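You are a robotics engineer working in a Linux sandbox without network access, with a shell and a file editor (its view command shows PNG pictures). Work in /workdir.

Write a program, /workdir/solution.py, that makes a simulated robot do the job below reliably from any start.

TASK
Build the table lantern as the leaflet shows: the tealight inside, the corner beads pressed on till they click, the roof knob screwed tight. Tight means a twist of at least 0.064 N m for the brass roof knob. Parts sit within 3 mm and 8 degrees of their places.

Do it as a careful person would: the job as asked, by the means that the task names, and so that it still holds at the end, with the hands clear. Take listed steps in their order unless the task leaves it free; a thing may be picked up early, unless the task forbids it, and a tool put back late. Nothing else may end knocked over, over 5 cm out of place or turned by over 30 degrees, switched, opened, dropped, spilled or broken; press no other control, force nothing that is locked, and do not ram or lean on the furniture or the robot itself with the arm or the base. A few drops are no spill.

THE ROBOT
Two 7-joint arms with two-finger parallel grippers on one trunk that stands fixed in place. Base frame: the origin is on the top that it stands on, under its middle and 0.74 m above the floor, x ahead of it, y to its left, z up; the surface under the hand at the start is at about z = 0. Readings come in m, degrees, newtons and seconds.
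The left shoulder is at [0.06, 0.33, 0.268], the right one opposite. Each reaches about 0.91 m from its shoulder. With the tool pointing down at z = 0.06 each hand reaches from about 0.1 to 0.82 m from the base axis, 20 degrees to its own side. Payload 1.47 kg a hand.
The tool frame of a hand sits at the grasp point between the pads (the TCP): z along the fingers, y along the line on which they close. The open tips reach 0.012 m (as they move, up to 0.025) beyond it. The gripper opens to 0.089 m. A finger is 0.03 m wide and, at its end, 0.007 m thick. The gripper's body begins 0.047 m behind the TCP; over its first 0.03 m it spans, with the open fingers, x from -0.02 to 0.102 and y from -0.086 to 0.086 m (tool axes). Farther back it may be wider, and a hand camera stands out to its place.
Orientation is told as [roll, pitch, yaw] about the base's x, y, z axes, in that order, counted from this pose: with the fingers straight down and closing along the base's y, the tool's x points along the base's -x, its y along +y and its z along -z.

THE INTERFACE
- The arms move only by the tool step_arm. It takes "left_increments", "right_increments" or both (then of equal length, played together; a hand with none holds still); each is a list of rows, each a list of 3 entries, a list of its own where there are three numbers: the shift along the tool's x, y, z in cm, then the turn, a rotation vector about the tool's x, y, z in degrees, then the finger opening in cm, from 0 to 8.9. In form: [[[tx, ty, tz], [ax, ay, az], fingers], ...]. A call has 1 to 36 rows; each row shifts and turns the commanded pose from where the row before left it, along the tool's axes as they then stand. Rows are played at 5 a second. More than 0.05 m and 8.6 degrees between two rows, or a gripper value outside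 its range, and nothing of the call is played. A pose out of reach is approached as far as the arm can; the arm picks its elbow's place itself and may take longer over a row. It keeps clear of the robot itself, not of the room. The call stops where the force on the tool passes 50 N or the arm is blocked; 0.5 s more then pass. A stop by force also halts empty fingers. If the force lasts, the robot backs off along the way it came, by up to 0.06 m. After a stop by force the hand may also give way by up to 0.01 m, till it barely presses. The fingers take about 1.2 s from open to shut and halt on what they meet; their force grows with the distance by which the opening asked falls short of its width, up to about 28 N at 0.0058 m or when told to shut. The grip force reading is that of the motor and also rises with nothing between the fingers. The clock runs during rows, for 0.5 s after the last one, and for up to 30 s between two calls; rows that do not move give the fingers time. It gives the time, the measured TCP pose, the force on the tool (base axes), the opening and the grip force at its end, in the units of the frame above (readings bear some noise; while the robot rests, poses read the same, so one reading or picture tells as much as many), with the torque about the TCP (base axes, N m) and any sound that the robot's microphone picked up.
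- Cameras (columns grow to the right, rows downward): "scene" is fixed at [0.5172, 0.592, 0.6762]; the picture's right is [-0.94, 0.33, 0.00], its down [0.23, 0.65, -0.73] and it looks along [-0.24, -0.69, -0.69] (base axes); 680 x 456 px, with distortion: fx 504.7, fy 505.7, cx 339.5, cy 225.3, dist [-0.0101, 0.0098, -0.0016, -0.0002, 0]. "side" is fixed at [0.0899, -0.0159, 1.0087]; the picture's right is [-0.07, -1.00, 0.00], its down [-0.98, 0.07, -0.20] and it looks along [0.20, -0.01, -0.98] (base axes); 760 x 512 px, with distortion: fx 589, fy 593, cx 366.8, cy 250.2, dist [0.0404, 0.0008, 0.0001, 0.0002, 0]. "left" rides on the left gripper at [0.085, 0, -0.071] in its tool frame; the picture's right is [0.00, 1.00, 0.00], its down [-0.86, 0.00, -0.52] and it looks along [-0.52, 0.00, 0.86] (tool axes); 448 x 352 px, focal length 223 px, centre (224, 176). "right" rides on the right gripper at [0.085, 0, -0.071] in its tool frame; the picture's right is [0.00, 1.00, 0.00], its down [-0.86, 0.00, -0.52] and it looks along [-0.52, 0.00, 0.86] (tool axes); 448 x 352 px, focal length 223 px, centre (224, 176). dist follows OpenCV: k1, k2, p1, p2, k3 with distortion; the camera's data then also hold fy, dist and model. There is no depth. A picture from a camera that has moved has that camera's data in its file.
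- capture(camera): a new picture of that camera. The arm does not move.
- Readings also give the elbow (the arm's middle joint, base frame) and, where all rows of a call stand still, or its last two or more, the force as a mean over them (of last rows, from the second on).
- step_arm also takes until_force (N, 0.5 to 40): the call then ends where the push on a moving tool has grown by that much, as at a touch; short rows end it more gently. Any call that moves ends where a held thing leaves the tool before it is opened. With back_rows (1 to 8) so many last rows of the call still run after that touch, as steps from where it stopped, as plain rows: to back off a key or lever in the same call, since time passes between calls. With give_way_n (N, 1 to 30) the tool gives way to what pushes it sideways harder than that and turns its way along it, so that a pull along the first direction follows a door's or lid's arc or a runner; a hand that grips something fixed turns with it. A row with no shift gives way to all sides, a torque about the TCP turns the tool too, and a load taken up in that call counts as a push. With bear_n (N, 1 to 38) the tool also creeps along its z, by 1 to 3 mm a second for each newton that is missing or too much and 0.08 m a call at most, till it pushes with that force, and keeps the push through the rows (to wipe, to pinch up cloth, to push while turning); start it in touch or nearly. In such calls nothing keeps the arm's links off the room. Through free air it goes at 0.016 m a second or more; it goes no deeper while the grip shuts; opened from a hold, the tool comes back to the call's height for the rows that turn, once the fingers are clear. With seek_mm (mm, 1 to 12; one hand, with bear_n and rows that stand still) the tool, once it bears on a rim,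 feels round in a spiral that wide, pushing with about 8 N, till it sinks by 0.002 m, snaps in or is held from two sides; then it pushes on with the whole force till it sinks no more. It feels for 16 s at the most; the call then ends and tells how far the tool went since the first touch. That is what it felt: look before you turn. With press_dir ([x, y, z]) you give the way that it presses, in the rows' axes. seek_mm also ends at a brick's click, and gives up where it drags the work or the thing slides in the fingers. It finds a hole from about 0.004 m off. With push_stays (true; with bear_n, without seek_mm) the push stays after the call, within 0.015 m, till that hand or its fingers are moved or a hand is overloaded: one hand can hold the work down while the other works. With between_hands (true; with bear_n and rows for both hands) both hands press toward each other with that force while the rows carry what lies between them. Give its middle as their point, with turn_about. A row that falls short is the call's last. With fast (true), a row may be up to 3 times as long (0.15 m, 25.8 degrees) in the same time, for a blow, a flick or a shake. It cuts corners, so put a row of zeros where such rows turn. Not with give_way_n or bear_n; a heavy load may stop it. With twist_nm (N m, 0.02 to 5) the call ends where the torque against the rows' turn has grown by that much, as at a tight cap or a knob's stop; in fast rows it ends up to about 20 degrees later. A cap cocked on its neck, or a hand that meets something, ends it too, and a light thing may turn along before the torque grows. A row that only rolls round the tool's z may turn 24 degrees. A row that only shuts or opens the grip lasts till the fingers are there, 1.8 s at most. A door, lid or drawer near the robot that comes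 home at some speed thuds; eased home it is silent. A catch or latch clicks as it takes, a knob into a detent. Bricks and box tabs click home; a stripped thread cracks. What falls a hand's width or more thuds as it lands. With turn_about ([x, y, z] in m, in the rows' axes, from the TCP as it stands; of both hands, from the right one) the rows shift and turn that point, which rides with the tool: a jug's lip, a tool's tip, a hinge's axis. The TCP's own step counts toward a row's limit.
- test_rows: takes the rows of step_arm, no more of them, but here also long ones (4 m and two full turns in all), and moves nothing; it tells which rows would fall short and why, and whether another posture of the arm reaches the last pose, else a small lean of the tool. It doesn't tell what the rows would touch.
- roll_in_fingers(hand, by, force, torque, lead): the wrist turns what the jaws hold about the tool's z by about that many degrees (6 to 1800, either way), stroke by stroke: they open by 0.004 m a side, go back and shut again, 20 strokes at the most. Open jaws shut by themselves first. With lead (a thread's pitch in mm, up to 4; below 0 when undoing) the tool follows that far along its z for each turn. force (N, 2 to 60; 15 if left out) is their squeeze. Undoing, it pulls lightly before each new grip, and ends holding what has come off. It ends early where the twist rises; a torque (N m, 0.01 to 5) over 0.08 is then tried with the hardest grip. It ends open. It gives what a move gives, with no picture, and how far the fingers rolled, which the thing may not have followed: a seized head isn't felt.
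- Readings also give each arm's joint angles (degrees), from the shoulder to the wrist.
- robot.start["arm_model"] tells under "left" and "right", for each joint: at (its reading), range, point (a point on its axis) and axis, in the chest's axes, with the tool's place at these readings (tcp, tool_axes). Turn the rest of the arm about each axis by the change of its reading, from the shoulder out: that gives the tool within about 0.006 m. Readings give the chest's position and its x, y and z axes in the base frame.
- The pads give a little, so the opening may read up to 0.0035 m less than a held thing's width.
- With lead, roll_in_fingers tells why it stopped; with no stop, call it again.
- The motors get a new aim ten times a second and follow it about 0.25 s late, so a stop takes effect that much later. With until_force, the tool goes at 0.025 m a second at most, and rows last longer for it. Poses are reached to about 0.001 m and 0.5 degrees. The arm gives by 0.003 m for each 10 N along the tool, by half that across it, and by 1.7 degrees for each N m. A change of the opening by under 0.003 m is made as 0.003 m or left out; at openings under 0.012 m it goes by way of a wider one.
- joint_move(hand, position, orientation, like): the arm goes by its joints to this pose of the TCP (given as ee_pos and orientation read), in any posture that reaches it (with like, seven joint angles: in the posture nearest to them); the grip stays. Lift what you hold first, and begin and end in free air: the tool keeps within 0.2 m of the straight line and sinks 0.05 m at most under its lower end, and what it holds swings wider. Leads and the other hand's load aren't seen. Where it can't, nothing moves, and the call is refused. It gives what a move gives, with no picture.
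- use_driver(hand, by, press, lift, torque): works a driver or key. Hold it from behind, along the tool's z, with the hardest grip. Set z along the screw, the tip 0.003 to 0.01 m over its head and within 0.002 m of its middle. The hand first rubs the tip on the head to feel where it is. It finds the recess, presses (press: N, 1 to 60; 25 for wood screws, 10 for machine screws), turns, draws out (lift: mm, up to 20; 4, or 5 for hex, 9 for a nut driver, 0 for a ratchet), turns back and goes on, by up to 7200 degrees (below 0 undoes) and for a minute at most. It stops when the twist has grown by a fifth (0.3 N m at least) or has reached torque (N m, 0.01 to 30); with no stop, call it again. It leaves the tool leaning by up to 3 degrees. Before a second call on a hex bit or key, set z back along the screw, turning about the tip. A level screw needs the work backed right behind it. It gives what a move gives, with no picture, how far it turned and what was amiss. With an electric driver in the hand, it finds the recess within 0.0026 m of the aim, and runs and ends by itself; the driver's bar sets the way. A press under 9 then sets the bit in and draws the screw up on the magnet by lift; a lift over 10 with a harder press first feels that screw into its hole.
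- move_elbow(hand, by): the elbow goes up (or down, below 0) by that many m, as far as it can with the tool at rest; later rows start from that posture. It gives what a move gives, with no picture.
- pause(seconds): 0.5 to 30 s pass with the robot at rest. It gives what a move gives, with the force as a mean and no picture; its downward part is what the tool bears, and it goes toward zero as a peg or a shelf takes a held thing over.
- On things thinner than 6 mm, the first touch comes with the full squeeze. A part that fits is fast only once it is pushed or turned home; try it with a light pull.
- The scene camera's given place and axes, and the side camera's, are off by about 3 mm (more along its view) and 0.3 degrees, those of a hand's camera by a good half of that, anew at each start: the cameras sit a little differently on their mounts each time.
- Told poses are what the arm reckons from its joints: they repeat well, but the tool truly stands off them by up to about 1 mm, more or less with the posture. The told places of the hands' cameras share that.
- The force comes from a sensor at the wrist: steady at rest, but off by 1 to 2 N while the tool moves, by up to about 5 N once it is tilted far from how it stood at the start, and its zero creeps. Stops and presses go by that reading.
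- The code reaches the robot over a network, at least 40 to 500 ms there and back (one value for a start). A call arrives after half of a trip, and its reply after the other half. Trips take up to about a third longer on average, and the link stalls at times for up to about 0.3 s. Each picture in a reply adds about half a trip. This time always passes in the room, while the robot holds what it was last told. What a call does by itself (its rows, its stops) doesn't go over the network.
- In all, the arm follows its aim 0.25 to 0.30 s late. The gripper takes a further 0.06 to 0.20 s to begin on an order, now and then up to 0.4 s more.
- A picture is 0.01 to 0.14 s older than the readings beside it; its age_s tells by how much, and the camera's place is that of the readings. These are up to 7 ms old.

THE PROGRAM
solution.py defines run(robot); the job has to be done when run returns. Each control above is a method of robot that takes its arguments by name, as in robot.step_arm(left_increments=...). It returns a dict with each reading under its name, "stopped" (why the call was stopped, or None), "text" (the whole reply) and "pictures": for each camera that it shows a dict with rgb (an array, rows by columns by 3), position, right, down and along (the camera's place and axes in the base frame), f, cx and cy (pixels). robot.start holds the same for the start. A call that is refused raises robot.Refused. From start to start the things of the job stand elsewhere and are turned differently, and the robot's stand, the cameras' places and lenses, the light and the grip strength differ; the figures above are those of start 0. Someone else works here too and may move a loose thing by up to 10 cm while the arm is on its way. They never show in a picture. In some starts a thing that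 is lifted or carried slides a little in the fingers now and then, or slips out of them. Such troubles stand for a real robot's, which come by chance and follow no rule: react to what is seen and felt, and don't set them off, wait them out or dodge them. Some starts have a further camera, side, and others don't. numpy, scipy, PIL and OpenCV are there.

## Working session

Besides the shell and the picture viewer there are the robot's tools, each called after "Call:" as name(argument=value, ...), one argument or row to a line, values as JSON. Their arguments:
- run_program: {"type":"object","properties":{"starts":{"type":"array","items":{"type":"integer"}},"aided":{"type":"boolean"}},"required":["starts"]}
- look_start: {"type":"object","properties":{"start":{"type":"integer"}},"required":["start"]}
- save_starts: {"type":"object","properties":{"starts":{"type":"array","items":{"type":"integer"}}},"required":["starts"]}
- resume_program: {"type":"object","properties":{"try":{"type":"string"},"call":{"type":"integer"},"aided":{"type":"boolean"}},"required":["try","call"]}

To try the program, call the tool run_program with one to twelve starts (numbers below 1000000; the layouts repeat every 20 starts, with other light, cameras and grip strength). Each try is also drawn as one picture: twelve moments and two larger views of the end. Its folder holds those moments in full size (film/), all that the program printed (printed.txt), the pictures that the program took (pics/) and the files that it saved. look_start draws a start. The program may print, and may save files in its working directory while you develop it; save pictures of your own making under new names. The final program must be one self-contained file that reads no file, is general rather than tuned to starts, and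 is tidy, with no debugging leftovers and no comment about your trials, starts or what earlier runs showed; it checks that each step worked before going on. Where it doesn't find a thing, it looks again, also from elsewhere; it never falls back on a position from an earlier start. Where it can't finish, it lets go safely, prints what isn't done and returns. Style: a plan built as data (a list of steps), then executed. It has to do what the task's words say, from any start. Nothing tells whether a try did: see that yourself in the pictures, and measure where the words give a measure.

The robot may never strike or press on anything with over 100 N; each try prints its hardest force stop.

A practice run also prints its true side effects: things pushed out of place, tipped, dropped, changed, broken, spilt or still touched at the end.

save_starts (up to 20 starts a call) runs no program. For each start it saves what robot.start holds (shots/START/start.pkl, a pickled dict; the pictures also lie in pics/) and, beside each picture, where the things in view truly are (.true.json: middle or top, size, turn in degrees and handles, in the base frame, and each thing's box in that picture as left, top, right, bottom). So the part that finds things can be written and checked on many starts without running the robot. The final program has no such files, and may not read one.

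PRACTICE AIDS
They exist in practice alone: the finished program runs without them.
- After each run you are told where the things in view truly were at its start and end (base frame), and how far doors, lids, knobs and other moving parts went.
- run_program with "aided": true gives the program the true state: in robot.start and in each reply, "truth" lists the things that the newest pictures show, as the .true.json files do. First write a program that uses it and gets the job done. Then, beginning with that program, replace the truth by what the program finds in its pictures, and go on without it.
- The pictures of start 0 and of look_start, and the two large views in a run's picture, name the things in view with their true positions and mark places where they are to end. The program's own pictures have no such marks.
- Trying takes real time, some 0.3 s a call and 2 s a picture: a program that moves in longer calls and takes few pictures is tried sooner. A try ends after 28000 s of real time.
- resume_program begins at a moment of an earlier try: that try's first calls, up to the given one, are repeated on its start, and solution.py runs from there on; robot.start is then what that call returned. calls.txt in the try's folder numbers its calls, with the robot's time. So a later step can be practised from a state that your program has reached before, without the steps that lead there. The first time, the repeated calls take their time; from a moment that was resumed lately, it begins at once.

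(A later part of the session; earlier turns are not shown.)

View /workdir/v/roof192.png

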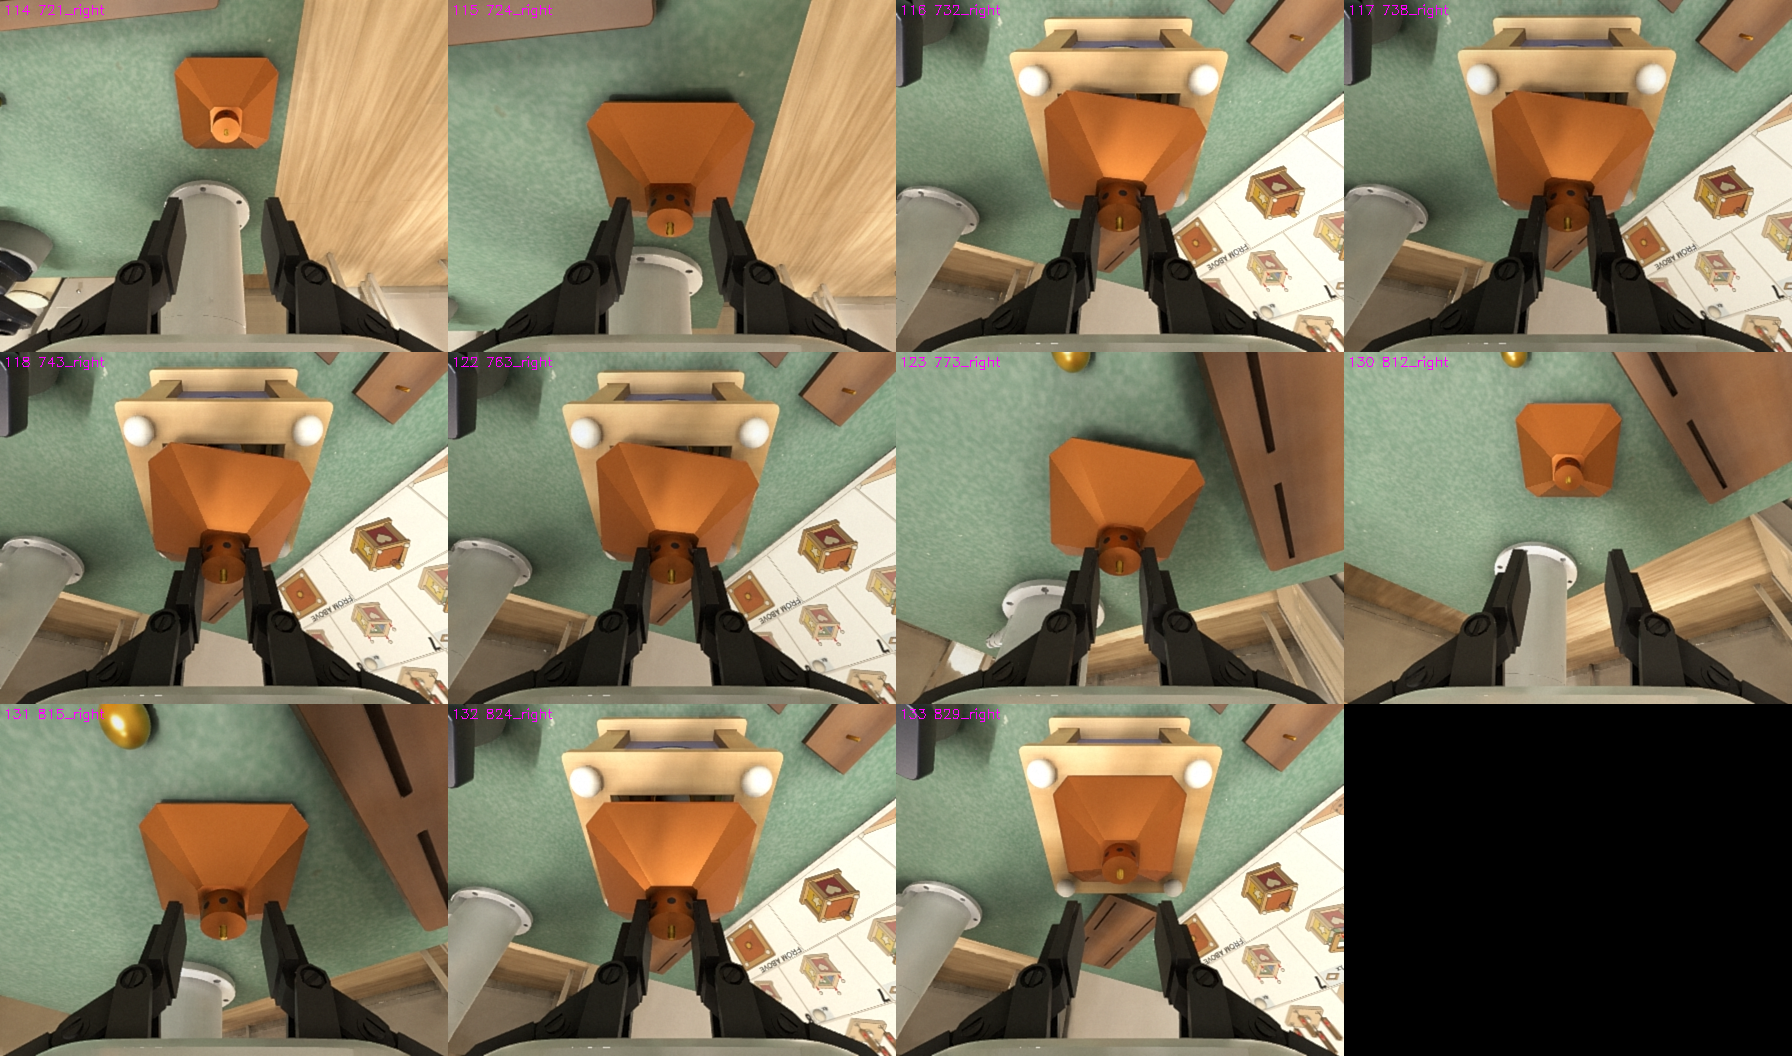

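View /workdir/v/roof197.png

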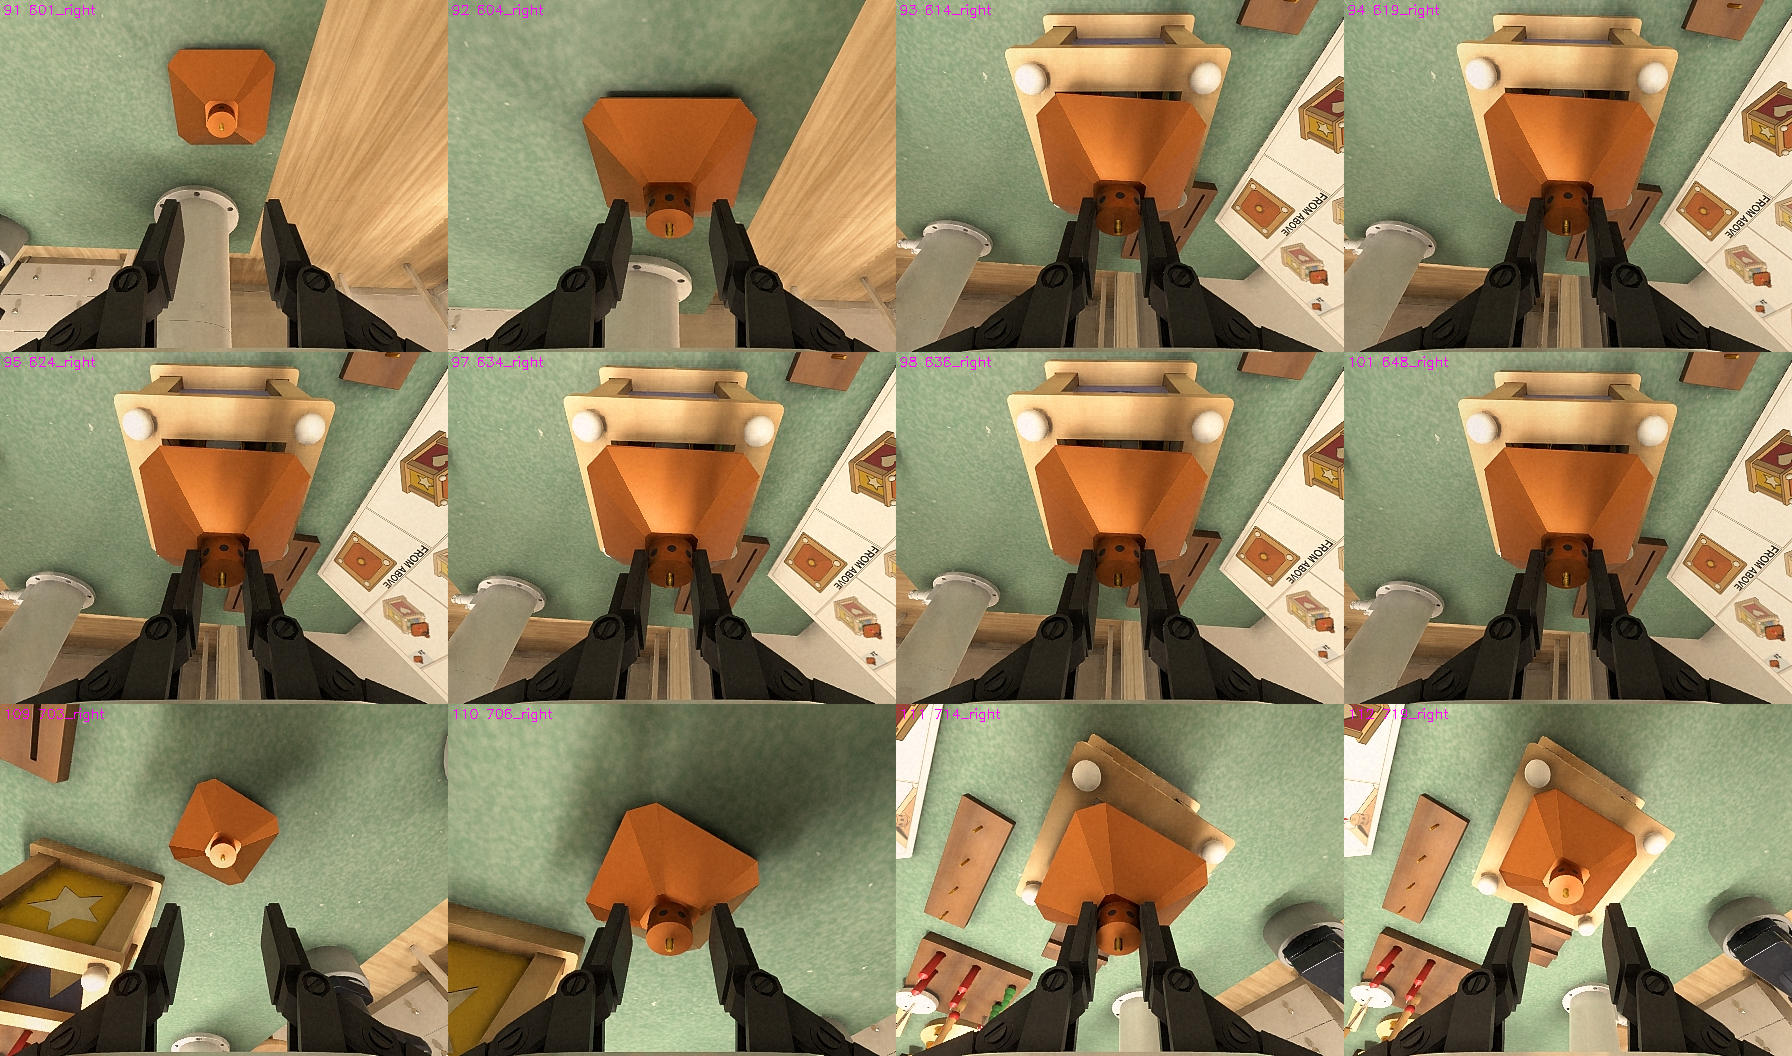

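```bash
cd /workdir && sed -n 150,330p src/g_job.py
```

```text
                poses = [over.nudged((back, 0, -height, 0, 0, 0)) for back, height in offsets]
                yield [pose for pose in poses
                       if effort(hand, pose, OPEN, obstacles) < 60 and not bench.clutter(pose, OPEN, 115)]

        self.use(max(self.hands, key=lambda hand: sum(min(len(poses), 2 - hand.dazzled) for poses in places(hand))))
        for poses in places(self.hand):
            if pose := next(filter(self.reaches, poses), None):
                yield self.look_from(pose)

    def search_stock(self, kind):
        """Looks from other places for a thing that the first survey has missed."""
        for views in self.outlooks():
            for part in self.bench.find(kind, views):
                return part
        raise GiveUp(f"the {kind.name} is nowhere to be seen")

    def search(self, kind, last_seen, seats=()):
        """Finds a part wherever it has got to, and makes sure of it from close by."""
        bench = self.bench
        for views in self.outlooks(last_seen):
            if part := bench.locate(kind, views, .35, seats):
                close = list(self.look_round(part))
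                if part := bench.locate(kind, close if len(close) > 1 else views, .5, seats, part.pose):
                    return part
        raise GiveUp(f"the {kind.name} is nowhere to be seen")

    def search_lantern(self):
        """Finds the lantern anew, by its base or by its frame, not far from where it was."""
        before = self.bench.lantern
        for views in self.outlooks(before.p):
            guesses = [upright(*pose.p[:2], 0, before.yaw + wrap(pose.yaw - before.yaw, 90))
                       for kind in (BASE, replace(FRAME, rest=POST_TOP)) for pose, _ in candidates(kind, views, 6)
                       if norm((pose.p - before.p)[:2]) < 220]
            with contextlib.suppress(Missing):
                return self.measure_lantern(views, guesses, 0 if self.hand.mount.any() else MOUNT_SPREAD)
        raise GiveUp("the lantern is nowhere to be seen")

    def measure(self, part, view, trust):
        """Puts a loose part's pose right from a close picture.

        A trusted pose gives way only to a clearly better one, and a faint trace of the part bears it out.
        """
        kind, askew, blinds = part.kind, part.pose.lean > 0, grown(self.bench.solid(without=part)[1:], -.6)
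        edges = kind.edges_at(part.pose)
        shifts, turns = ((0,), kind.stances[:1]) if askew else ((-8, -4, 0, 4, 8), kind.stances)
        spread = (1, 1, 1, .5, .5, .5) if askew else (3, 3, .2, kind.lean, .3, 4)
        pose, share = max((fit(edges, part.pose.nudged((x, y, 0, *turn)), [view], spread, (5, 3, 2, 1.5), blinds)
                           for x in shifts for y in shifts for turn in turns),
                          key=lambda result: result[1] + trust * result[0].near(part.pose, 4, 8))
        if share < .4:
            if (share > .2 and trust) or hidden(part.pose.at(kind.body), view.camera.p, blinds).mean() > .6:
                return
            raise Missing(part)
        if kind is POST and pose.inverse().at(view.camera.p)[2] > 150:
            pose = pose @ upright(0, 0, 0, groove_turn(view, pose, trust / 2))
        part.pose = kind.levelled(pose) if askew else standing(kind, pose).at_height(part.pose.p[2])

    def measure_lantern(self, views, guesses=(), mount_spread=0):
        bench = self.bench
        held = [Part(self.held.kind, self.hand.pose @ self.held.pose)] if self.held else []
        blinds = np.concatenate([FIXTURES[1:], solid_of(bench.loose), grown(solid_of(held), 1)])
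        spread = (3, 3, .6, .15, .15, 2)
        pose, share = max((fit(bench.lantern_edges, guess, views, spread, reaches, blinds, mount_spread)
                           for guess in (standing(BASE, bench.lantern), *guesses)
                           for reaches in ((4, 3, 2, 1.5), (12, 8, 5, 3, 2, 1.5))), key=lambda result: result[1])
        if share < .5:
            raise Missing(bench.built[0])
        bench.lantern = pose

    def measure_held(self, view):
        """Finds how the part lies between the pads, where it may have slid down or swung since it was taken.

        Once it has given trouble, it may also have been taken off its middle.
        """
        kind, pads = self.held.kind, upright(*view.tool.at((0, 0, PAD)), view.tool.yaw)
        part = pads.inverse() @ view.tool @ self.held.taken

        def edges(eye):
            return placed(kind.edges_anywhere(part.inverse().at(eye)), part)

        spread = vec(.6, .4, 2, .2 * kind.swing, kind.swing, .25 * kind.swing)
        pads = fit(edges, pads, [view], spread * (0, 1, 0, 1, 0, 1), (2.5, 1.5))[0]
        samples = edges(pads.inverse().at(view.camera.p))
        shifts = [(0, 0, -slide) for slide in range(-3, int(self.held.grip.play) + 1)]
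        shifts += [(aside, 0, 0) for aside in range(-9, 10) if self.held.troubles]
        slips = [vec(*shift, 0, swing, 0) for shift in shifts
                 for swing in np.unique(np.linspace(-3.5, 3.5, 15) * kind.swing)]
        slip = max(slips, key=lambda slip: view.agreement(placed(samples, pads.nudged(slip)))
                   - .003 * abs(slip).sum() - .02 * np.count_nonzero(slip))
        pose, share = fit(edges, pads.nudged(slip), [view], spread, (2.5, 2, 1.5))
        if share > .4:
            self.held.pose = view.tool.inverse() @ pose @ part

    def check_seat(self):
        """Looks whether the part that was built in last is in its place, if need be from high above as well."""
        bench, kind = self.bench, self.bench.built[-1].kind
        seat = bench.lantern @ bench.built[-1].pose
        blinds = grown(placed(solid_of(bench.built[:-1]), bench.lantern), -.6)
        for view in itertools.chain([self.hand.look()], self.look_over(seat.p)):
            if fit(kind.edges_anywhere, seat, [view], (1, 1, .5, .3, .3, 1.5), blinds=blinds)[1] > .5:
                return
        bench.built.pop()
        raise Missing(Part(kind, seat))

    # ------------------------------------------------ handling

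    def choose(self, step, parts):
        """Picks the hand that best fetches one of the parts, a fallen one first; gives part, grip and hold."""
        bench, hands, seat = self.bench, self.hands, self.bench.lantern @ step.seat
        for _ in range(40):
            options = []
            for part in parts:
                if part.kind is POST and part.pose.lean > 60:
                    part.pose = handier_end(bench, hands, part)
                cost, *way = best_carry(bench, hands, part, seat)
                relay = cost == np.inf or part.pose.lean > 60
                if relay and seat_effort(bench, hands, part.kind, step.seat, part) < np.inf:
                    cost, *way = best_relay(bench, hands, part, seat)
                options += [((part.pose.lean == 0, relay, cost), part, *way)] if cost < np.inf else []
            if not options:
                break
            (_, relay, _), part, hand, grip, hold = least(options)
            self.use(hand)
            goal = best_seating(hand, part.kind, hold, seat, bench.solid(without=part))[1]
            if self.reaches(part.pose @ hold) and (relay or self.reaches(goal)):
                return part, grip, hold
        raise Crowded(parts)

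    def make_room(self, step, parts):
        """Slides the lantern aside, by a rod or a part of it, till a part and its seat are within reach."""
        bench, options = self.bench, []
        self.survey()
        shift = clearing_shift(bench, self.hands, parts, step.seat)
        others = np.concatenate([FIXTURES, solid_of(bench.loose)])
        for handle in [part for part in bench.built if part.kind.symmetry and shift is not None]:
            for hand, hold in itertools.product(self.hands, holds(handle, replace(handle.kind.grip, tilts=(0,)))):
                tool, opening = bench.lantern @ handle.pose @ hold, handle.kind.grip.opening
                cost = (effort(hand, tool, opening, bench.solid()) + effort(hand, tool.shifted(shift), opening, others)
                        + 20 * abs(tool.R[:, 0] @ shift) / norm(shift))
                options += [(cost, hand, opening, handle.pose @ hold)] if cost < np.inf else []
        if not options:
            raise GiveUp("moving the lantern does not bring it within reach")
        _, hand, opening, hold = least(options)
        self.use(hand)
        self.travel((bench.lantern @ hold).shifted(70 * UP), opening)
        self.measure_lantern([hand.look()])
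        self.go(bench.lantern @ hold, until_force=GENTLY)
        self.go(grip=0)
        start = hand.pose
        hand.move(hand.aim.shifted(shift), until_force=15)
        bench.lantern = bench.lantern.shifted((hand.pose.p - start.p) * (1, 1, 0))
        self.go(grip=opening)
        self.go(hand.aim.shifted(70 * UP), until_force=GUARD)
        self.measure_lantern([hand.look()])

    def retrieve(self, kind, last_seen=None, seats=()):
        """Finds a part anew. A ball whose hole shows is rolled under the finger tips, as between two rails."""
        part = self.search(kind, last_seen, seats)
        for _ in range(5):
            if part.hole is None or not (stroke := best_stroke(self.bench, self.hand, part)):
                break
            hand, (start, end) = self.hand, stroke
            self.travel(start.shifted(15 * UP), RAILS * kind.radius)
            hand.move(start.shifted(-4 * UP), until_force=GENTLY, shift=4.5)
            start = hand.pose.shifted(-1.3 * UP)
            hand.move(start, end.at_height(start.p[2]), until_force=15, shift=4)
            self.go(hand.aim.shifted(30 * UP))
            part = self.search(kind, (start.p + end.p) / 2)
        self.bench.loose.append(part)

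    def take(self, step):
        """Picks up a part for the step; tells whether it did, as a ball that sits on its pin is only gripped."""
        bench, kind = self.bench, step.kind
        if not any(part.kind is kind for part in bench.loose):
            self.retrieve(kind)
        parts = [part for part in bench.loose if part.kind is kind]
        for _ in range(4):
            part, grip, hold = self.choose(step, parts)
            parts, tool = [part], part.pose @ hold
            self.hover(part, grip, tool)
            if tool.near(part.pose @ hold, 12, 8):
```

```bash
cd /workdir && cat src/c_view.py; cat mk.sh; ls *.py | tr '\n' ' '
```

```text
# ---------------------------------------------------------------- measuring by edges

# An edge sample is a point, its direction with the thing's inside to the left, and a tint:
# the mix of red, green and blue in which the inside is the brighter. A mix that sums to 0 is a hue, in light or shade.
ANY, REDDER, YELLOWER, WHITER = (0, 0, 0), (1, 0, 0), (0, 0, -1), (.5, 0, .5)
BRASSY, COPPERY, LESS_GREEN = (1, 0, -1), (1, -1, 0), (2, -3, 1)


def line(a, b, tint, step=3.0):
    a, b = vec(*a), vec(*b)
    count = max(2, int(norm(b - a) / step))
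    points = a + (np.arange(count)[:, None] + .5) / count * (b - a)
    return np.stack(np.broadcast_arrays(points, (b - a) / norm(b - a), vec(*tint)), 1)


def ring(middle, radius, tint, count=24, axes=np.eye(3)):
    angles = np.arange(count) * 2 * np.pi / count
    out = np.stack([np.cos(angles), np.sin(angles), 0 * angles], 1)
    return np.stack(np.broadcast_arrays(vec(*middle) + radius * out @ axes.T,
                                        np.cross(UP, out) @ axes.T, vec(*tint)), 1)


def square(half, z, tint, trim=1.0, step=3.0):
    return around(line((half, trim - half, z), (half, half - trim, z), tint, step))


def hole(edges):
    return edges * vec(1, -1, 1)[:, None]


def flanks(eye, x, y, radius, zs, tint, step=4.0):
    """The two sides of an upright cylinder as the eye sees it."""
    across = rz(heading(eye - (x, y, 0)))[:, 1] * radius
    low, high = vec(x, y, zs[0]), vec(x, y, zs[1])
    return np.concatenate([line(low + across, high + across, tint, step),
                           line(high - across, low - across, tint, step)])


def drum(eye, radius, height, tint):
    """The outline of an upright cylinder as the eye sees it."""
    top, foot = ring((0, 0, height), radius, tint, 40), ring((0, 0, 0), radius, tint, 40)
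    return np.where(foot[:, :1] @ eye[:, None] > radius ** 2, foot, top)


def outline(eye, block, tint, step=3.0):
    """The edges of a box that stand out against what lies behind it."""
    middle, half, edges = block[0, 0], block[0, 4], []
    for k in range(3):
        along, first, second = np.roll(np.eye(3), -k, 0)
        for a, b in ((first, second), (second, -first), (-first, -second), (-second, first)):
            corner = middle + (a + b) * half
            facing = [(eye - corner) @ side > 0 for side in (a, b)]
            if facing[0] != facing[1]:
                reach = along * (half - 1) * (1 if facing[0] else -1)
                edges.append(line(corner - reach, corner + reach, tint, step))
    return np.concatenate(edges)


def ball(eye, middle, radius, tint):
    """The outline of a ball as the eye sees it."""
    toward = (eye - middle) / norm(eye - middle)
    across = rz(heading(toward))[:, 1]
    return ring(middle, radius * (1 + .5 * (radius / norm(eye - middle)) ** 2), tint, 28,
                np.stack([across, np.cross(toward, across), toward], 1))


# Hue, saturation and brightness, once the table's felt has set the white balance.
COLOURS = {"felt": ((72, 160), (.1, .34), (50, 225)),
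           "wood": ((28, 70), (.07, .78), (135, 999)),
           "white": ((-60, 300), (0, .22), (160, 999)),
           "copper": ((14, 33), (.5, 1), (70, 999)),
           "brass": ((30, 58), (.45, 1), (50, 999)),
           "red": ((-20, 14), (.55, 1), (50, 999)),
           "yellow": ((37, 62), (.44, 1), (90, 999)),
           "green": ((72, 150), (.24, 1), (45, 999)),
           "blue": ((200, 250), (.25, 1), (45, 999)),
           "any": ((-60, 300), (0, 1), (0, 9999))}
FELT, FELT_CHROMA = vec(128, 150, 123), 42
TABLE = lattice(np.arange(-40, 720, 4), np.arange(-680, 440, 4), 0)


def bits_of(colours):
    return sum(1 << list(COLOURS).index(name) for name in set(colours.split()))


class View:
    """A picture of a hand's camera."""

    def __init__(self, hand, picture):
        self.hand = hand
        self.image = picture["rgb"].astype(np.float32)
        u, _, v = np.linalg.svd(np.array([picture["right"], picture["down"], picture["along"]]).T)
        self.told = Pose(1000 * np.array(picture["position"]), u @ v)
        self.focal, self.middle = picture["f"], vec(picture["cx"] - .5, picture["cy"] - .5)
        self.tool = hand.pose
        self.fingers = placed(fingers(hand.width), hand.pose)

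    def colours(self):
        """For each pixel one bit per colour; no bit on the border and on the gripper."""
        image = cv2.GaussianBlur(self.image, (3, 3), .6) + 1
        shown = np.zeros(image.shape[:2], np.uint8)
        shown[1:-18, 1:-1] = 1
        for block in self.fingers:
            cv2.fillConvexPoly(shown, cv2.convexHull(np.int32(self.pixels(corners(block)) + .5)), 0)
        spots = self.spots(TABLE)
        table = np.vstack([image[spots][shown[spots] > 0], FELT])
        greenness = table[:, 1] / table[:, 0]
        felt = np.median(table[greenness >= np.percentile(greenness, 60)], 0)
        hsv = cv2.cvtColor(np.float32(image * FELT / felt), cv2.COLOR_RGB2HSV)
        hsv[..., 0] = (hsv[..., 0] + 60) % 360 - 60
        bits = sum(((hsv >= np.transpose(limits)[0]) & (hsv <= np.transpose(limits)[1])).all(2) << bit
                   for bit, limits in enumerate(COLOURS.values()))
        felt = bits & bits_of("felt")
        bits = np.where(felt & (hsv[..., 1] * hsv[..., 2] < FELT_CHROMA), bits_of("felt any"), bits - felt)
        yellowish = (image[..., 1] > 245) & (image[..., 1] > image[..., 2] + 50)
        glare = bits_of("wood white any") + bits_of("yellow brass" if self.hand.dazzled else "yellow") * yellowish
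        bits = np.where(np.median(image, 2) > 235, glare | bits & bits_of("yellow"), bits)
        pale_felt = self.hand.dazzled & (image.min(2) > 150) & (image[..., 1] > image[..., 0] + 4)
        return np.where(pale_felt, bits_of("felt any"), bits) * shown

    def washed_out(self):
        """Which pixels of an overexposed camera are too bright to show anything."""
        return self.hand.dazzled & (cv2.erode(self.image[..., 0], np.ones((5, 5))) > 240)

    @property
    def camera(self):
        return self.told.nudged(self.hand.mount)

    def pixels(self, points, camera=None):
        seen = (camera or self.camera).inverse().at(points)
        return self.middle + self.focal * seen[..., :2] / np.maximum(seen[..., 2:], 1)

    def spots(self, points):
        """The rows and columns of the pixels nearest to the points."""
        pixels = np.clip(self.pixels(points) + .5, 0, vec(*self.image.shape[1::-1]) - 1).astype(int)
        return pixels[..., 1], pixels[..., 0]

    def samples(self, points):
        """The picture's red, green and blue at rows of points."""
        return cv2.remap(self.image, self.pixels(points).astype(np.float32), None, cv2.INTER_LINEAR)

    def shows(self, points, colours):
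        """Which points the picture shows in one of the colours, and which it shows at all."""
        bits = self.colours[self.spots(points)]
        return bits & bits_of(colours) > 0, bits > 0

    def sees(self, points, blinds=None):
        """Which points are in the picture and not behind the fingers or the blinds."""
        pixels = self.pixels(points)
        inside = ((pixels > 3) & (pixels < vec(*self.image.shape[1::-1]) - (4, 18))).all(1)
        solid = self.fingers if blinds is None else np.concatenate([self.fingers, blinds])
        return inside & ~hidden(points, self.camera.p, solid)

    def covered(self, solid):
        """Which pixels show the solid."""
        rows, columns = self.image.shape[:2]
        rays = (lattice(np.arange(1.5, columns, 4), np.arange(1.5, rows, 4), self.focal) - (*self.middle, 0)) * 4
        return hidden(self.camera.at(rays), self.camera.p, solid).reshape(rows // 4, -1).repeat(4, 0).repeat(4, 1)

    def match(self, edges, reach):
        """For each sample the nearest strong edge: its pixel, its normal and its strength."""
        pixels = self.pixels(edges[:, 0])
        along = self.pixels(edges[:, 0] + .1 * edges[:, 1]) - pixels
        along /= np.linalg.norm(along, axis=1)[:, None] + 1e-12
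        out = along[:, ::-1] * (-1, 1)
        steps = np.arange(-reach - 1, reach + 1.01, .25)
        grid = (pixels[:, None, None] + steps[:, None, None] * out[:, None, None]
                + vec(-.8, 0, .8)[:, None] * along[:, None, None]).reshape(len(edges), -1, 2)
        profile = cv2.remap(self.image, grid.astype(np.float32), None, cv2.INTER_CUBIC,
                            borderMode=cv2.BORDER_REPLICATE).reshape(len(edges), -1, 3, 3).mean(2)
        hue, tint, steps = profile / (profile.sum(2, keepdims=True) + 30), edges[:, 2], steps[3:-3]
        fall = profile[:, :-6] - profile[:, 6:]
        right_hue = np.einsum("psc,pc->ps", hue[:, :-6] - hue[:, 6:], tint) + ~tint.any(1)[:, None]
        right_hue = np.clip(15 * cv2.dilate(right_hue, np.ones((1, 7))) - .2, 0, 1)
        strength = np.where(tint.sum(1)[:, None], np.einsum("psc,pc->ps", fall, tint),
                            .7 * np.linalg.norm(fall, axis=2) * right_hue)
        before, here, after = strength[:, :-2], strength[:, 1:-1], strength[:, 2:]
        peaks = np.where((here >= before) & (here > after), here, 0)
        best = np.arange(len(edges)), np.argmax(peaks * np.exp(-.5 * (steps[1:-1] / reach) ** 2), 1)
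        bend = np.minimum(before[best] - 2 * here[best] + after[best], -1e-6)
        offset = steps[1:-1][best[1]] + np.clip((before[best] - after[best]) / bend / 8, -.25, .25)
        return pixels + offset[:, None] * out, out, peaks[best]

    def agreement(self, edges):
        """How clearly the picture has edges right at the samples, from 0 to 1."""
        edges = edges[self.sees(edges[:, 0])]
        return np.sqrt(np.minimum(self.match(edges, 2)[2] / 40, 1)).mean() if len(edges) else 0


def fit(edges_for, pose, views, spread, reaches=(4, 3, 2, 1.5), blinds=None, mount_spread=0):
    """Lays a thing's edges on the pictures.

    Gives its pose and the share of its visible edges that are where they belong. With a
    mount_spread it also learns how the camera sits on the hand.
    """
    spread = np.r_[spread, mount_spread * vec(1, 1, 1, .1, .1, .1), .3]
    free = np.flatnonzero(spread)
    hand, x, share = views[0].hand, np.zeros(13), 0.0
    mounts = {view.hand: view.hand.mount for view in views}
    for reach in reaches:
        now, matches, visible = pose.nudged(x[:6]), [], 0
        for view in views:
            edges = edges_for(now.inverse().at(view.camera.p))
            edges = edges[view.sees(now.at(edges[:, 0]), blinds)]
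            if len(edges):
                pixels, out, strength = view.match(placed(edges, now), reach)
                found = strength > 8
                visible += np.where(found | ~view.washed_out[view.spots(now.at(edges[:, 0]))], 1, .3).sum()
                matches.append((view, edges[found], pixels[found], out[found]))
        if sum(len(match[1]) for match in matches) < 8:
            share = 0.0
            break

        def misses(x):
            at = pose.nudged(x[:6])
            return np.concatenate([
                ((view.pixels(at.at(edges[:, 0]), view.told.nudged(mounts[view.hand] + x[6:12])) - pixels) * out).sum(1)
                + x[12] for view, edges, pixels, out in matches])

        for _ in range(3):
            miss = misses(x)
            slope = np.stack([(misses(x + 1e-3 * np.eye(13)[k]) - miss) / 1e-3 for k in free], 1)
            weight = 2 / (1 + (4 * miss / reach) ** 2) ** 1.5
            prior = 1 / spread[free] ** 2
            x[free] -= np.linalg.solve(slope.T @ (slope * weight[:, None]) + np.diag(prior),
                                       slope.T @ (weight * miss) + prior * x[free])
        hand.mount = mounts[hand] + x[6:12]
        share = (abs(misses(x)) < .7).sum() / visible
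    hand.mount = hand.mount if share > .6 else mounts[hand]
    return pose.nudged(x[:6]), share
#!/bin/bash
cd /workdir; if [ "$1" = final ]; then cat src/[a-g]_*.py > solution.py; else cat src/[a-g]_*.py dev.py > solution.py; fi; python -c "exec(open('solution.py').read().replace(\"open('log.txt','w')\",'None'))"
att.py bs.py dbg.py dev.py ds.py e1.py e10.py e11.py e12.py e13.py e14.py e15.py e16.py e17.py e18.py e19.py e2.py e20.py e3.py e4.py e5.py e6.py e7.py e8.py e9.py ed.py ed1.py endcrop.py endcrop2.py final_a.py final_b.py final_c.py geo.py hs.py hv.py lib0.py lint.py m1.py m1b.py m1c.py mkloc.py mont.py pp.py pv.py sl.py solution.py t.py t1.py t10.py t11.py t12.py t13.py t14.py t15.py t16.py t17.py t18.py t19.py t2.py t20.py t21.py t22.py t23.py t24.py t25.py t26.py t27.py t28.py t29.py t3.py t30.py t31.py t32.py t33.py t34.py t35.py t36.py t37.py t38.py t4.py t40.py t41.py t42.py t43.py t44.py t45.py t46.py t47.py t48.py t49.py t5.py t50.py t51.py t52.py t53.py t54.py t55.py t56.py t57.py t58.py t59.py t6.py t60.py t61.py t62.py t63.py t64.py t65.py t66.py t67.py t68.py t69.py t7.py t70.py t71.py t72.py t73.py t74.py t75.py t76.py t77.py t78.py t79.py t8.py t80.py t9.py tr.py tw.py vis.py x0.py x1.py x2.py x3.py x4.py 
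```

```bash
cd /workdir && cat src/d_parts.py; cat src/b_hand.py
```

```text
# ---------------------------------------------------------------- the parts

# A part's frame lies in the middle of its underside, with z up.
ROD, ROD_TOP, BASE_TOP, POST_TOP, BEAD_HEIGHT = 50.0, 132.0, 18.0, 114.0, 15.0
CORNERS = [(ROD, ROD), (-ROD, ROD), (-ROD, -ROD), (ROD, -ROD)]
SPINS = tuple(lattice(0, 0, (0, 22.5, 45, 67.5)))
TILTS, CROSSWISE = (0, -10, -20, -30, 15, 30, 40), (90, -90, 75, -75, 105, -105, 60, -60, 120, -120)


@dataclass(frozen=True)
class Grip:
    """A way to hold a sort of part."""
    tips: tuple            # where the finger tips go
    width: float           # what they meet there
    opening: float
    play: float            # how far the part can slide before it falls
    turns: tuple = (0,)    # the turns of the tool that will do
    tilts: tuple = TILTS
    inset: float = 0       # how much deeper than usual a tilted tool reaches
    under: float = 0       # how much deeper the tips go where there is room under the part


@dataclass(eq=False)
class Kind:
    """A sort of part. A sign is points, colours and whether the points show them; the first sign lies on the part."""
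    name: str
    solid: np.ndarray
    edges: Callable = None
    signs: list = None
    grip: Grip = None      # the grip in which it is fitted
    spares: tuple = ()     # the grips in which it can be picked up when it has fallen over
    symmetry: float = 0    # the least turn that leaves it the same; 0 for a round part
    rest: float = 0        # how high it stands when it is laid out
    turns: range = range(1)    # the turns at which it is looked for
    stances: tuple = ((0, 0, 0),)   # turns that only a close look tells apart
    alike: tuple = ((0, 0, 0),)     # turns about its middle that keep its rough shape
    motif: tuple = None    # a point of its motif that is plain when the part is upside down
    lean: float = .3       # how far it may lean where it stands
    swing: float = 2       # how much of a swing between the pads a picture can tell
    sunk: float = -1       # how deep it stands in its rack
    vivid: bool = False    # its tint stands out against anything, not just against the felt
    radius: float = 0      # of a ball, which stands on a flat that has the hole in it

    def body(self):
        """Points all through it, out to its corners."""
        return np.vstack([points_in(block, lattice(*[np.linspace(-1, 1, 4)] * 3)) for block in grown(self.solid, -1.5)])

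    def filling(self):
        """Points spread evenly through it."""
        steps = 2 * (np.arange(90)[:, None] * (.755, .414, .570) % 1) - 1
        return np.array([points_in(block, step) for block, step in zip(itertools.cycle(grown(self.solid, -1)), steps)])

    @property
    def middle(self):
        return (self.body.min(0) + self.body.max(0)) / 2

    def turned(self, pose, turn):
        """A pose turned about the part's middle."""
        return pose @ Pose(self.middle, rot(turn)) @ Pose(-self.middle)

    def levelled(self, pose):
        """A pose in which the part nearly lies on a face, made to lie on it."""
        face = np.round(pose.R[2])
        return self.turned(pose, np.degrees(np.cross(face, pose.R[2]))) if norm(face - pose.R[2]) < .03 else pose

    def edges_in_rack(self, eye):
        edges = self.edges(eye)
        return edges[edges[:, 0, 2] > self.sunk]

    def edges_anywhere(self, eye):
        return self.edges(eye) * vec(1, 1, self.vivid)[:, None]

    def edges_at(self, pose):
        """The edges to look for at a pose; of a fallen post just the outline, as either end may be its top."""
        if self is POST and pose.lean > 45:
            return lambda eye: outline(eye, self.solid, ANY, 4)
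        return self.edges_in_rack if abs(pose.p[2] - self.rest) < 3 and pose.lean < 10 else self.edges_anywhere


def slab(half, zs):
    return box((-half, half), (-half, half), zs)


def on_ring(radius, z, count=16):
    return ring((0, 0, z), radius, ANY, count)[:, 0]


def on_disc(radius, z):
    return np.vstack([on_ring(radius, z, 8), on_ring(radius / 2, z, 4)])


def on_square(half, z, step=20):
    return square(half, z, ANY, 0, step)[:, 0]


def base_edges(eye):
    recess = placed(hole(square(10.8, BASE_TOP, REDDER, 2.5)), upright(ROD, ROD))
    rods = [flanks(eye, x, y, 2, (30, ROD_TOP - 6), YELLOWER) for x, y in CORNERS]
    return np.concatenate([square(69, BASE_TOP, REDDER, 7), around(recess),
                           hole(ring((0, 0, BASE_TOP), 23.4, REDDER, 36))] + rods)


def post_edges(eye):
    top = np.concatenate([line((10, a, 100), (10, b, 100), ANY, 1.2) for a, b in ((-9, -3), (3, 9))])
    sides = outline(eye, POST.solid, ANY, 6)
    if eye[2] < 130:
        return sides
    return np.concatenate([around(top), hole(ring((0, 0, 100), 2.4, REDDER, 16)), sides[sides[:, 0, 2] < 99.9]])


def frame_edges(eye):
    return np.concatenate([square(64, 9, REDDER, 6), hole(square(40, 9, REDDER, 4)),
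                           around(hole(ring((ROD, ROD, 9), 2.5, REDDER, 12)))])


def roof_edges(eye):
    """An eave shows as an edge only where the slope above it faces the eye."""
    eaves = around(np.concatenate([line((46.8, -34, 9.3), (46.8, 34, 9.3), COPPERY),
                                   line((45.8, 35.8, 9.3), (35.8, 45.8, 9.3), COPPERY, 2)]))
    slope = .65 * np.cross(eaves[:, 1], UP) + .76 * UP
    return np.concatenate([eaves[((eye - eaves[:, 0]) * slope).sum(1) > 3], ring((0, 0, 51.5), 11.85, ANY)])


def panel(colour, tint, motif):
    def border(x, z):
        return np.vstack([lattice((-x, x), 0, np.linspace(20, 85, 6)), lattice(np.linspace(-30, 30, 6), 0, z)])

    def edges(eye):
        """Seen edge on, only its corners tell where it is, so they count eight times."""
        side = np.copysign(43.5, eye[0])
        every = np.concatenate([outline(eye, pane, tint, 10), line((side, -.5, 95), (side, .5, 95), ANY)])
        return np.repeat(every, np.where(every[:, 1, 1], 8 if abs(eye[1]) < .4 * norm(eye) else 0, 1), 0)

    pane = box((-43.5, 43.5), (-1.5, 1.5), (0, 95))
    spares = (*(Grip((0, 0, z), 87, OPEN, 3, (90,), CROSSWISE, 1) for z in (6, 32)),
              Grip((0, 0, 12), 3, 30, 20, (0,), CROSSWISE, -20))
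    return Kind(colour + " panel", pane, edges, [(border(38, 85), colour, True), (border(52, 105), colour, False)],
                Grip((0, 0, 71), 3, 30, 20), spares, symmetry=180, rest=4, turns=range(0, 180, 6),
                stances=((0, 0, 0), (4, 0, 0), (-4, 0, 0)), alike=((0, 0, 0), (0, 90, 0)), motif=motif,
                lean=2, sunk=12, vivid=True)


BASE = Kind("base", np.concatenate([slab(69, (0, BASE_TOP)), around(box((48, 52), (48, 52), (0, ROD_TOP)))]),
            base_edges,
            [(lattice((-62, -20, 20, 62), (-62, -20, 20, 62), BASE_TOP), "wood white", True),
             (on_square(77, 14), "felt", True)],
            Grip((ROD, ROD, 72), 4, 30, 0, (0, 45, 90, 135, 180, 225, 270, 315)), symmetry=90, turns=range(0, 90, 5))
DISH = Kind("dish", column(22.5, (0, 14)), lambda eye: drum(eye, 22.5, 14, BRASSY),
            [(on_disc(17, 10), "brass wood white", True), (on_ring(20, 12), "brass", True),
             (on_ring(29, 7), "felt", True)], Grip((0, 0, 6.5), 45, 62, 7), swing=.3)
TEALIGHT = Kind("tealight", column(19, (0, 17)), lambda eye: drum(eye, 19, 17, WHITER),
                [(on_disc(15, 17), "white", True), (on_ring(26, 10), "felt", True)],
                Grip((0, 0, 11.5), 38, 56, 5), swing=.3)
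POST = Kind("post", slab(10, (0, 100)), post_edges,
            [(lattice((-5, 5), (-5, 5), (25, 50, 75, 96)), "wood brass", True),
             (on_square(16, 100, 8), "wood brass", False)],
            Grip((0, 0, 73), 20, 36, 22, (0, 90, 180, 270)),
            tuple(Grip((0, 0, z), 20, 27, 6, (0, 90), CROSSWISE, 6) for z in (6, 20, 34, 50)),
            symmetry=360, rest=12, stances=SPINS, alike=SPINS)
RED, YELLOW = panel("red", (1, -1, 0), (18, 0, 63)), panel("yellow", (0, 1, -1), (0, 0, 72))
GREEN, BLUE = panel("green", (-1.5, 3, -1.5), (0, 0, 73)), panel("blue", (-.5, -.5, 1), (15, 0, 34))
FRAME = Kind("frame", around(box((40, 64), (-40, 64), (0, 9))), frame_edges,
             [(np.vstack([on_square(46, 9, 30), on_square(58, 9)]), "wood white", True),
              (lattice((-25, 0, 25), (-25, 0, 25), 9), "wood white", False), (on_square(72, 9), "wood white", False)],
             Grip((52, 0, 1.5), 24, 44, 13, (90, 270), under=7.5), symmetry=90, rest=14, turns=range(0, 90, 5))
BEAD = Kind("bead", column(8, (0, 15)), lambda eye: ball(eye, vec(0, 0, 7), 8.5, LESS_GREEN),
            [(on_disc(5, 7), "white wood", True), (on_ring(13, 7), "felt", True)],
            Grip((0, 0, 1.5), 16, 32, 6, inset=4), swing=0, radius=8.5)
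ROOF = Kind("roof", np.concatenate([around(box((-47, 47), (-35, 35), (0, 10)), 2), slab(34, (10, 20)),
                                    slab(23, (20, 30)), column(12, (30, 50)), slab(2, (50, 58))]), roof_edges,
            [(np.vstack([on_square(39, 12), on_square(25, 25, 25)]), "copper", True), (on_square(55, 7), "felt", True)],
            Grip((0, 0, 37), 24, 44, 12, (0, 30, 60)), symmetry=90, turns=range(0, 90, 6))
KNOB = Kind("knob", column(9.5, (0, 17.5)), lambda eye: ball(eye, vec(0, 0, 8), 9.6, BRASSY),
            [(on_disc(6, 8), "brass", True), (on_ring(15, 8), "felt", True)],
            Grip((0, 0, 2), 19.5, 36, 6, tilts=(0,), inset=4), swing=0, radius=9.6)

# The posts come in a row on a dark board.
PEGS = lattice((-81, -27, 27, 81), 0, POST.rest)
BOARD = box((-104, 104), (-28.5, 28.5), (0, POST.rest))
RACK = Kind("post rack", BOARD,
            lambda eye: np.concatenate([outline(eye, BOARD, ANY, 6)]
                                       + [placed(square(10, 100, REDDER), Pose(peg)) for peg in PEGS]),
            [(np.vstack([PEGS + z * UP for z in (20, 45, 70, 95)]), "wood brass", True),
             (lattice(np.linspace(-98, 98, 9), (-21, 21), POST.rest), "felt wood white", False),
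             (np.vstack([lattice(np.linspace(-98, 98, 9), (-35, 35), 6), lattice((-111, 111), (-18, 0, 18), 6)]),
              "felt", True)],
            symmetry=180, turns=range(0, 180, 4))

# The panels come in the slots of a second board, and the frame on the two rails of a third.
SLOTS = Kind("panel rack", np.concatenate([box((-114, 114), ys, (0, 16)) for ys in ((-59, -47), (-33, 33), (47, 59))]))
STAND = Kind("frame stand",
             np.concatenate([box((-53, 53), (-65, 65), (0, 4)), around(box((-53, 53), (23, 33), (4, 14)), 2, 180)]),
             lambda eye: np.concatenate([line((-38, y, 14), (38, y, 14), ANY) for y in (-34, -22, 22, 34)]))

# The leaflet leans away from its lower edge; no hand can get behind it.
LEAN, SHEET = Pose(R=rot((0, -60, 0))), box((0, 297), (-210, 210), (-1, 0))
LEAFLET = Kind("leaflet", placed(box((0, 297), (-210, 210), (-90, 0)), LEAN),
               lambda eye: placed(outline(LEAN.inverse().at(eye), SHEET, WHITER, 10), LEAN),
               [(LEAN.at(np.vstack([lattice(8, np.linspace(-200, 200, 21), 0), lattice((40, 80), (-200, 200), 0)])),
                 "white wood", True), (lattice(-6, np.linspace(-200, 200, 21), 0), "white wood", False),
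                (LEAN.at(lattice((10, 30, 50), (-220, 220), 0)), "felt", True)], symmetry=360, turns=range(-12, 13, 2))


@dataclass(eq=False)
class Part:
    kind: Kind
    pose: Pose
    hole: np.ndarray = None    # the way that a ball's hole faces, unless it is underneath

    @property
    def solid(self):
        return placed(self.kind.solid, self.pose)

    def edges(self, eye):
        return placed(self.kind.edges(self.pose.inverse().at(eye)), self.pose)


@dataclass(eq=False)
class Load(Part):
    """A part between the fingers; its pose is in the tool's frame."""
    grip: Grip = None
    taken: Pose = None    # its pose when the fingers shut on it
    ready: bool = True    # it is held so that it can be fitted
    troubles: int = 0     # how often its step has gone wrong since it was taken


def solid_of(parts):
    return np.concatenate([np.zeros((0, 5, 3))] + [part.solid for part in parts])


def edges_of(parts, among):
    """The edges of some parts of an assembly, without those that later parts cover."""
    def edges(eye):
        each = [part.edges(eye) for part in parts]
        covers = [grown(solid_of(among[among.index(part) + 1:]), 1.5) for part in parts]
        return np.concatenate([own[~inside(own[:, 0], cover)] for own, cover in zip(each, covers)])
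    return edges


# ---------------------------------------------------------------- the hands

OPEN, PAD, CAMERA = 88.9, 18.0, vec(85, 0, -71)
ROW_SHIFT, ROW_TURN, MOST_ROWS = 48.0, 8.3, 36
SCATTER, TRUST = vec(.7, .7, .7, .4, .4, .4), vec(.25, .25, .25, .08, .08, .08)
SHOULDER_Z, TOOL_LENGTH, WRIST_OFFSET, SPAN = 268.0, 247.0, 76.0, (114.0, 641.0)


def tilt_of(tool):
    return 180 - tool.lean


def tip_reach(opening):
    """How far the finger tips reach beyond the TCP; they swing forward as they close."""
    return np.sqrt(55.0 ** 2 - ((opening - 18) / 2) ** 2) - 30


def fingers(opening):
    tip, half = tip_reach(opening), opening / 2
    return around(np.concatenate([box((-16, 16), (half, half + 7.5), (tip - 22, tip)),
                                  box((-16, 16), (half, half + 14), (tip - 42, tip - 22)),
                                  box((-18, 18), (max(half - 8, .7 * half), half + 28), (tip - 58, tip - 42)),
                                  box((-18, 18), (.6 * half, .25 * opening + 65), (-85, tip - 58))]), 2, 180)


def gripper(opening):
    """The gripper with its camera as a solid in the tool's frame."""
    return np.concatenate([fingers(opening),
                           box((-24, 24), (-52, 52), (-85, -47)),
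                           box((-36, 36), (-55, 55), (-130, -85)),
                           box((-45, 45), (-55, 55), (-300, -130)),
                           box((-62, -35), (-18, 18), (-122, -80)),
                           box((68, 103), (-20, 20), (-110, -58))])


@functools.cache
def hull(opening):
    """Points just outside the gripper's corners."""
    return np.concatenate([corners(block) for block in grown(gripper(opening), (6, 7, 2))])


class Hand:
    """One arm with its gripper and camera. Its aim is the pose that was last commanded."""

    def __init__(self, robot, side):
        self.robot, self.side = robot, side
        self.sign = 1 if side == "left" else -1
        self.shoulder = vec(60, 330 * self.sign, SHOULDER_Z)
        self.mount, self.heard, self.held = np.zeros(6), "", None
        self.barred = []    # poses that have turned out to be beyond it
        self.dazzled = np.median(robot.start["pictures"][side]["rgb"][..., 1]) > 225    # its camera is overexposed
        self.read(robot.start)
        self.aim, self.grip = self.pose, min(self.width, OPEN)

    def read(self, reply):
        roll, pitch, yaw = reply[self.side + "_orientation"]
        self.pose = Pose(1000 * np.array(reply[self.side + "_ee_pos"]),
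                         rz(yaw) @ rot((0, pitch, 0)) @ rot((roll, 0, 0)) @ TOOL_DOWN)
        self.width = 1000 * reply[self.side + "_width"]
        self.twist = reply[self.side + "_ft_torque"][2]
        self.joints = reply[self.side + "_joint angles"]
        self.elbow = 1000 * np.array(reply[self.side + "_elbow"])
        self.heard += str(reply.get("heard", ""))
        self.reply = reply

    def wrist(self, pose):
        """The angle of the last joint at a pose, with the elbow straight up."""
        return wrap(self.sign * (pose.yaw - heading(pose.p - self.shoulder)) - 180)

    def over(self, place, height, wrist, radii=(220, 600)):
        """The tool pointing down over a place, or as near as is comfortable, with the last joint at an angle."""
        out = place - self.shoulder
        yaw = heading(out) + self.sign * (wrist + 180)
        return self.from_polar(np.clip(norm(out[:2]), *radii), heading(out), 0, yaw, 0, 0, 0).at_height(height)

    def margin(self, pose):
        """How far a pose lies within the arm's reach."""
        axis = pose.R[:, 2]
        out = pose.p - TOOL_LENGTH * axis - self.shoulder
        across = out - axis * (out @ axis)
        span = norm(out - WRIST_OFFSET * across / norm(across))
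        beside_shoulder = norm((pose.p - 200 * axis - self.shoulder)[:2])
        return min(span - SPAN[0], SPAN[1] - span, beside_shoulder - 172)

    def polar(self, pose, wrist):
        """A pose as numbers that blend into a path round the shoulder, short of the wrist's stop."""
        out = pose.p - self.shoulder
        yaw = heading(out) + self.sign * (wrist + 180)
        return np.r_[norm(out[:2]), heading(out), out[2], yaw, turn_of(rz(-yaw) @ pose.R @ TOOL_DOWN)]

    def from_polar(self, radius, bearing, height, yaw, *tilt):
        return Pose(self.shoulder + rz(bearing) @ (radius, 0, height), rz(yaw) @ rot(tilt) @ TOOL_DOWN)

    def path(self, way, shift=ROW_SHIFT):
        """The poses, one to a row, that lead from the aim through those of a way."""
        wrist = self.joints[6] + wrap(self.wrist(self.aim) - self.joints[6])
        a, poses = self.polar(self.aim, wrist), []
        for pose in way:
            turn = wrap(self.wrist(pose) - wrist)
            wrist = wrist + turn if abs(turn) < 20 else self.wrist(pose)
            b = self.polar(pose, wrist)
            length = norm((b - a)[:3] * (1, np.radians(max(a[0], b[0])), 1))
            count = int(np.ceil(max(1, length / shift, (abs(b[3] - a[3]) + norm((b - a)[4:])) / ROW_TURN)))
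            poses += [self.from_polar(*c) for c in np.linspace(a, b, count + 1)[1:]]
            a = b
        return poses

    def rows(self, poses):
        steps = [a.inverse() @ b for a, b in zip([self.aim] + poses, poses)]
        return [[(step.p / 10).tolist(), np.round(turn_of(step.R), 6).tolist(), self.grip / 10] for step in steps]

    def reaches(self, way):
        poses = self.path(way)
        rows = self.rows(poses[::-1 - len(poses) // MOST_ROWS][::-1])
        return "every row is in reach" in self.robot.test_rows(**{self.side + "_increments": rows})["text"]

    def move(self, *way, grip=None, shift=ROW_SHIFT, rest=0, **options):
        """Goes through the poses; gives why the arm stopped early, or None."""
        self.grip = self.grip if grip is None else float(np.clip(grip, 0, OPEN))
        poses = self.path(way or [self.aim], shift)
        poses += poses[-1:] * rest
        if "until_force" in options:    # a tilted tool feels its own weight as it moves
            options["until_force"] += tilt_of(self.aim) / 6
        rows, stopped = self.rows(poses), None
        while rows and not stopped:
            self.read(self.robot.step_arm(**{self.side + "_increments": rows[:MOST_ROWS]}, **options))
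            rows, stopped = rows[MOST_ROWS:], self.reply["stopped"]
        aim = poses[-1]
        if stopped:
            aim = min(self.path(way or [self.aim], .3), key=lambda pose: norm(pose.p - self.pose.p))
        if aim.near(self.pose, 10, 10):
            miss = aim.inverse() @ self.pose
            miss = np.r_[miss.p, turn_of(miss.R)]
            self.aim = aim.nudged(miss - np.clip(miss, -SCATTER, SCATTER) * (1 - TRUST * bool(way)))
        else:
            self.aim = self.pose
        return stopped

    def do(self, control, **arguments):
        """Uses one of the robot's own controls on this hand; gives why it stopped."""
        self.read(getattr(self.robot, control)(hand=self.side, **arguments))
        self.aim = self.pose
        return self.reply["stopped"]

    def look(self):
        return View(self, self.robot.capture(camera=self.side)["pictures"][self.side])
```

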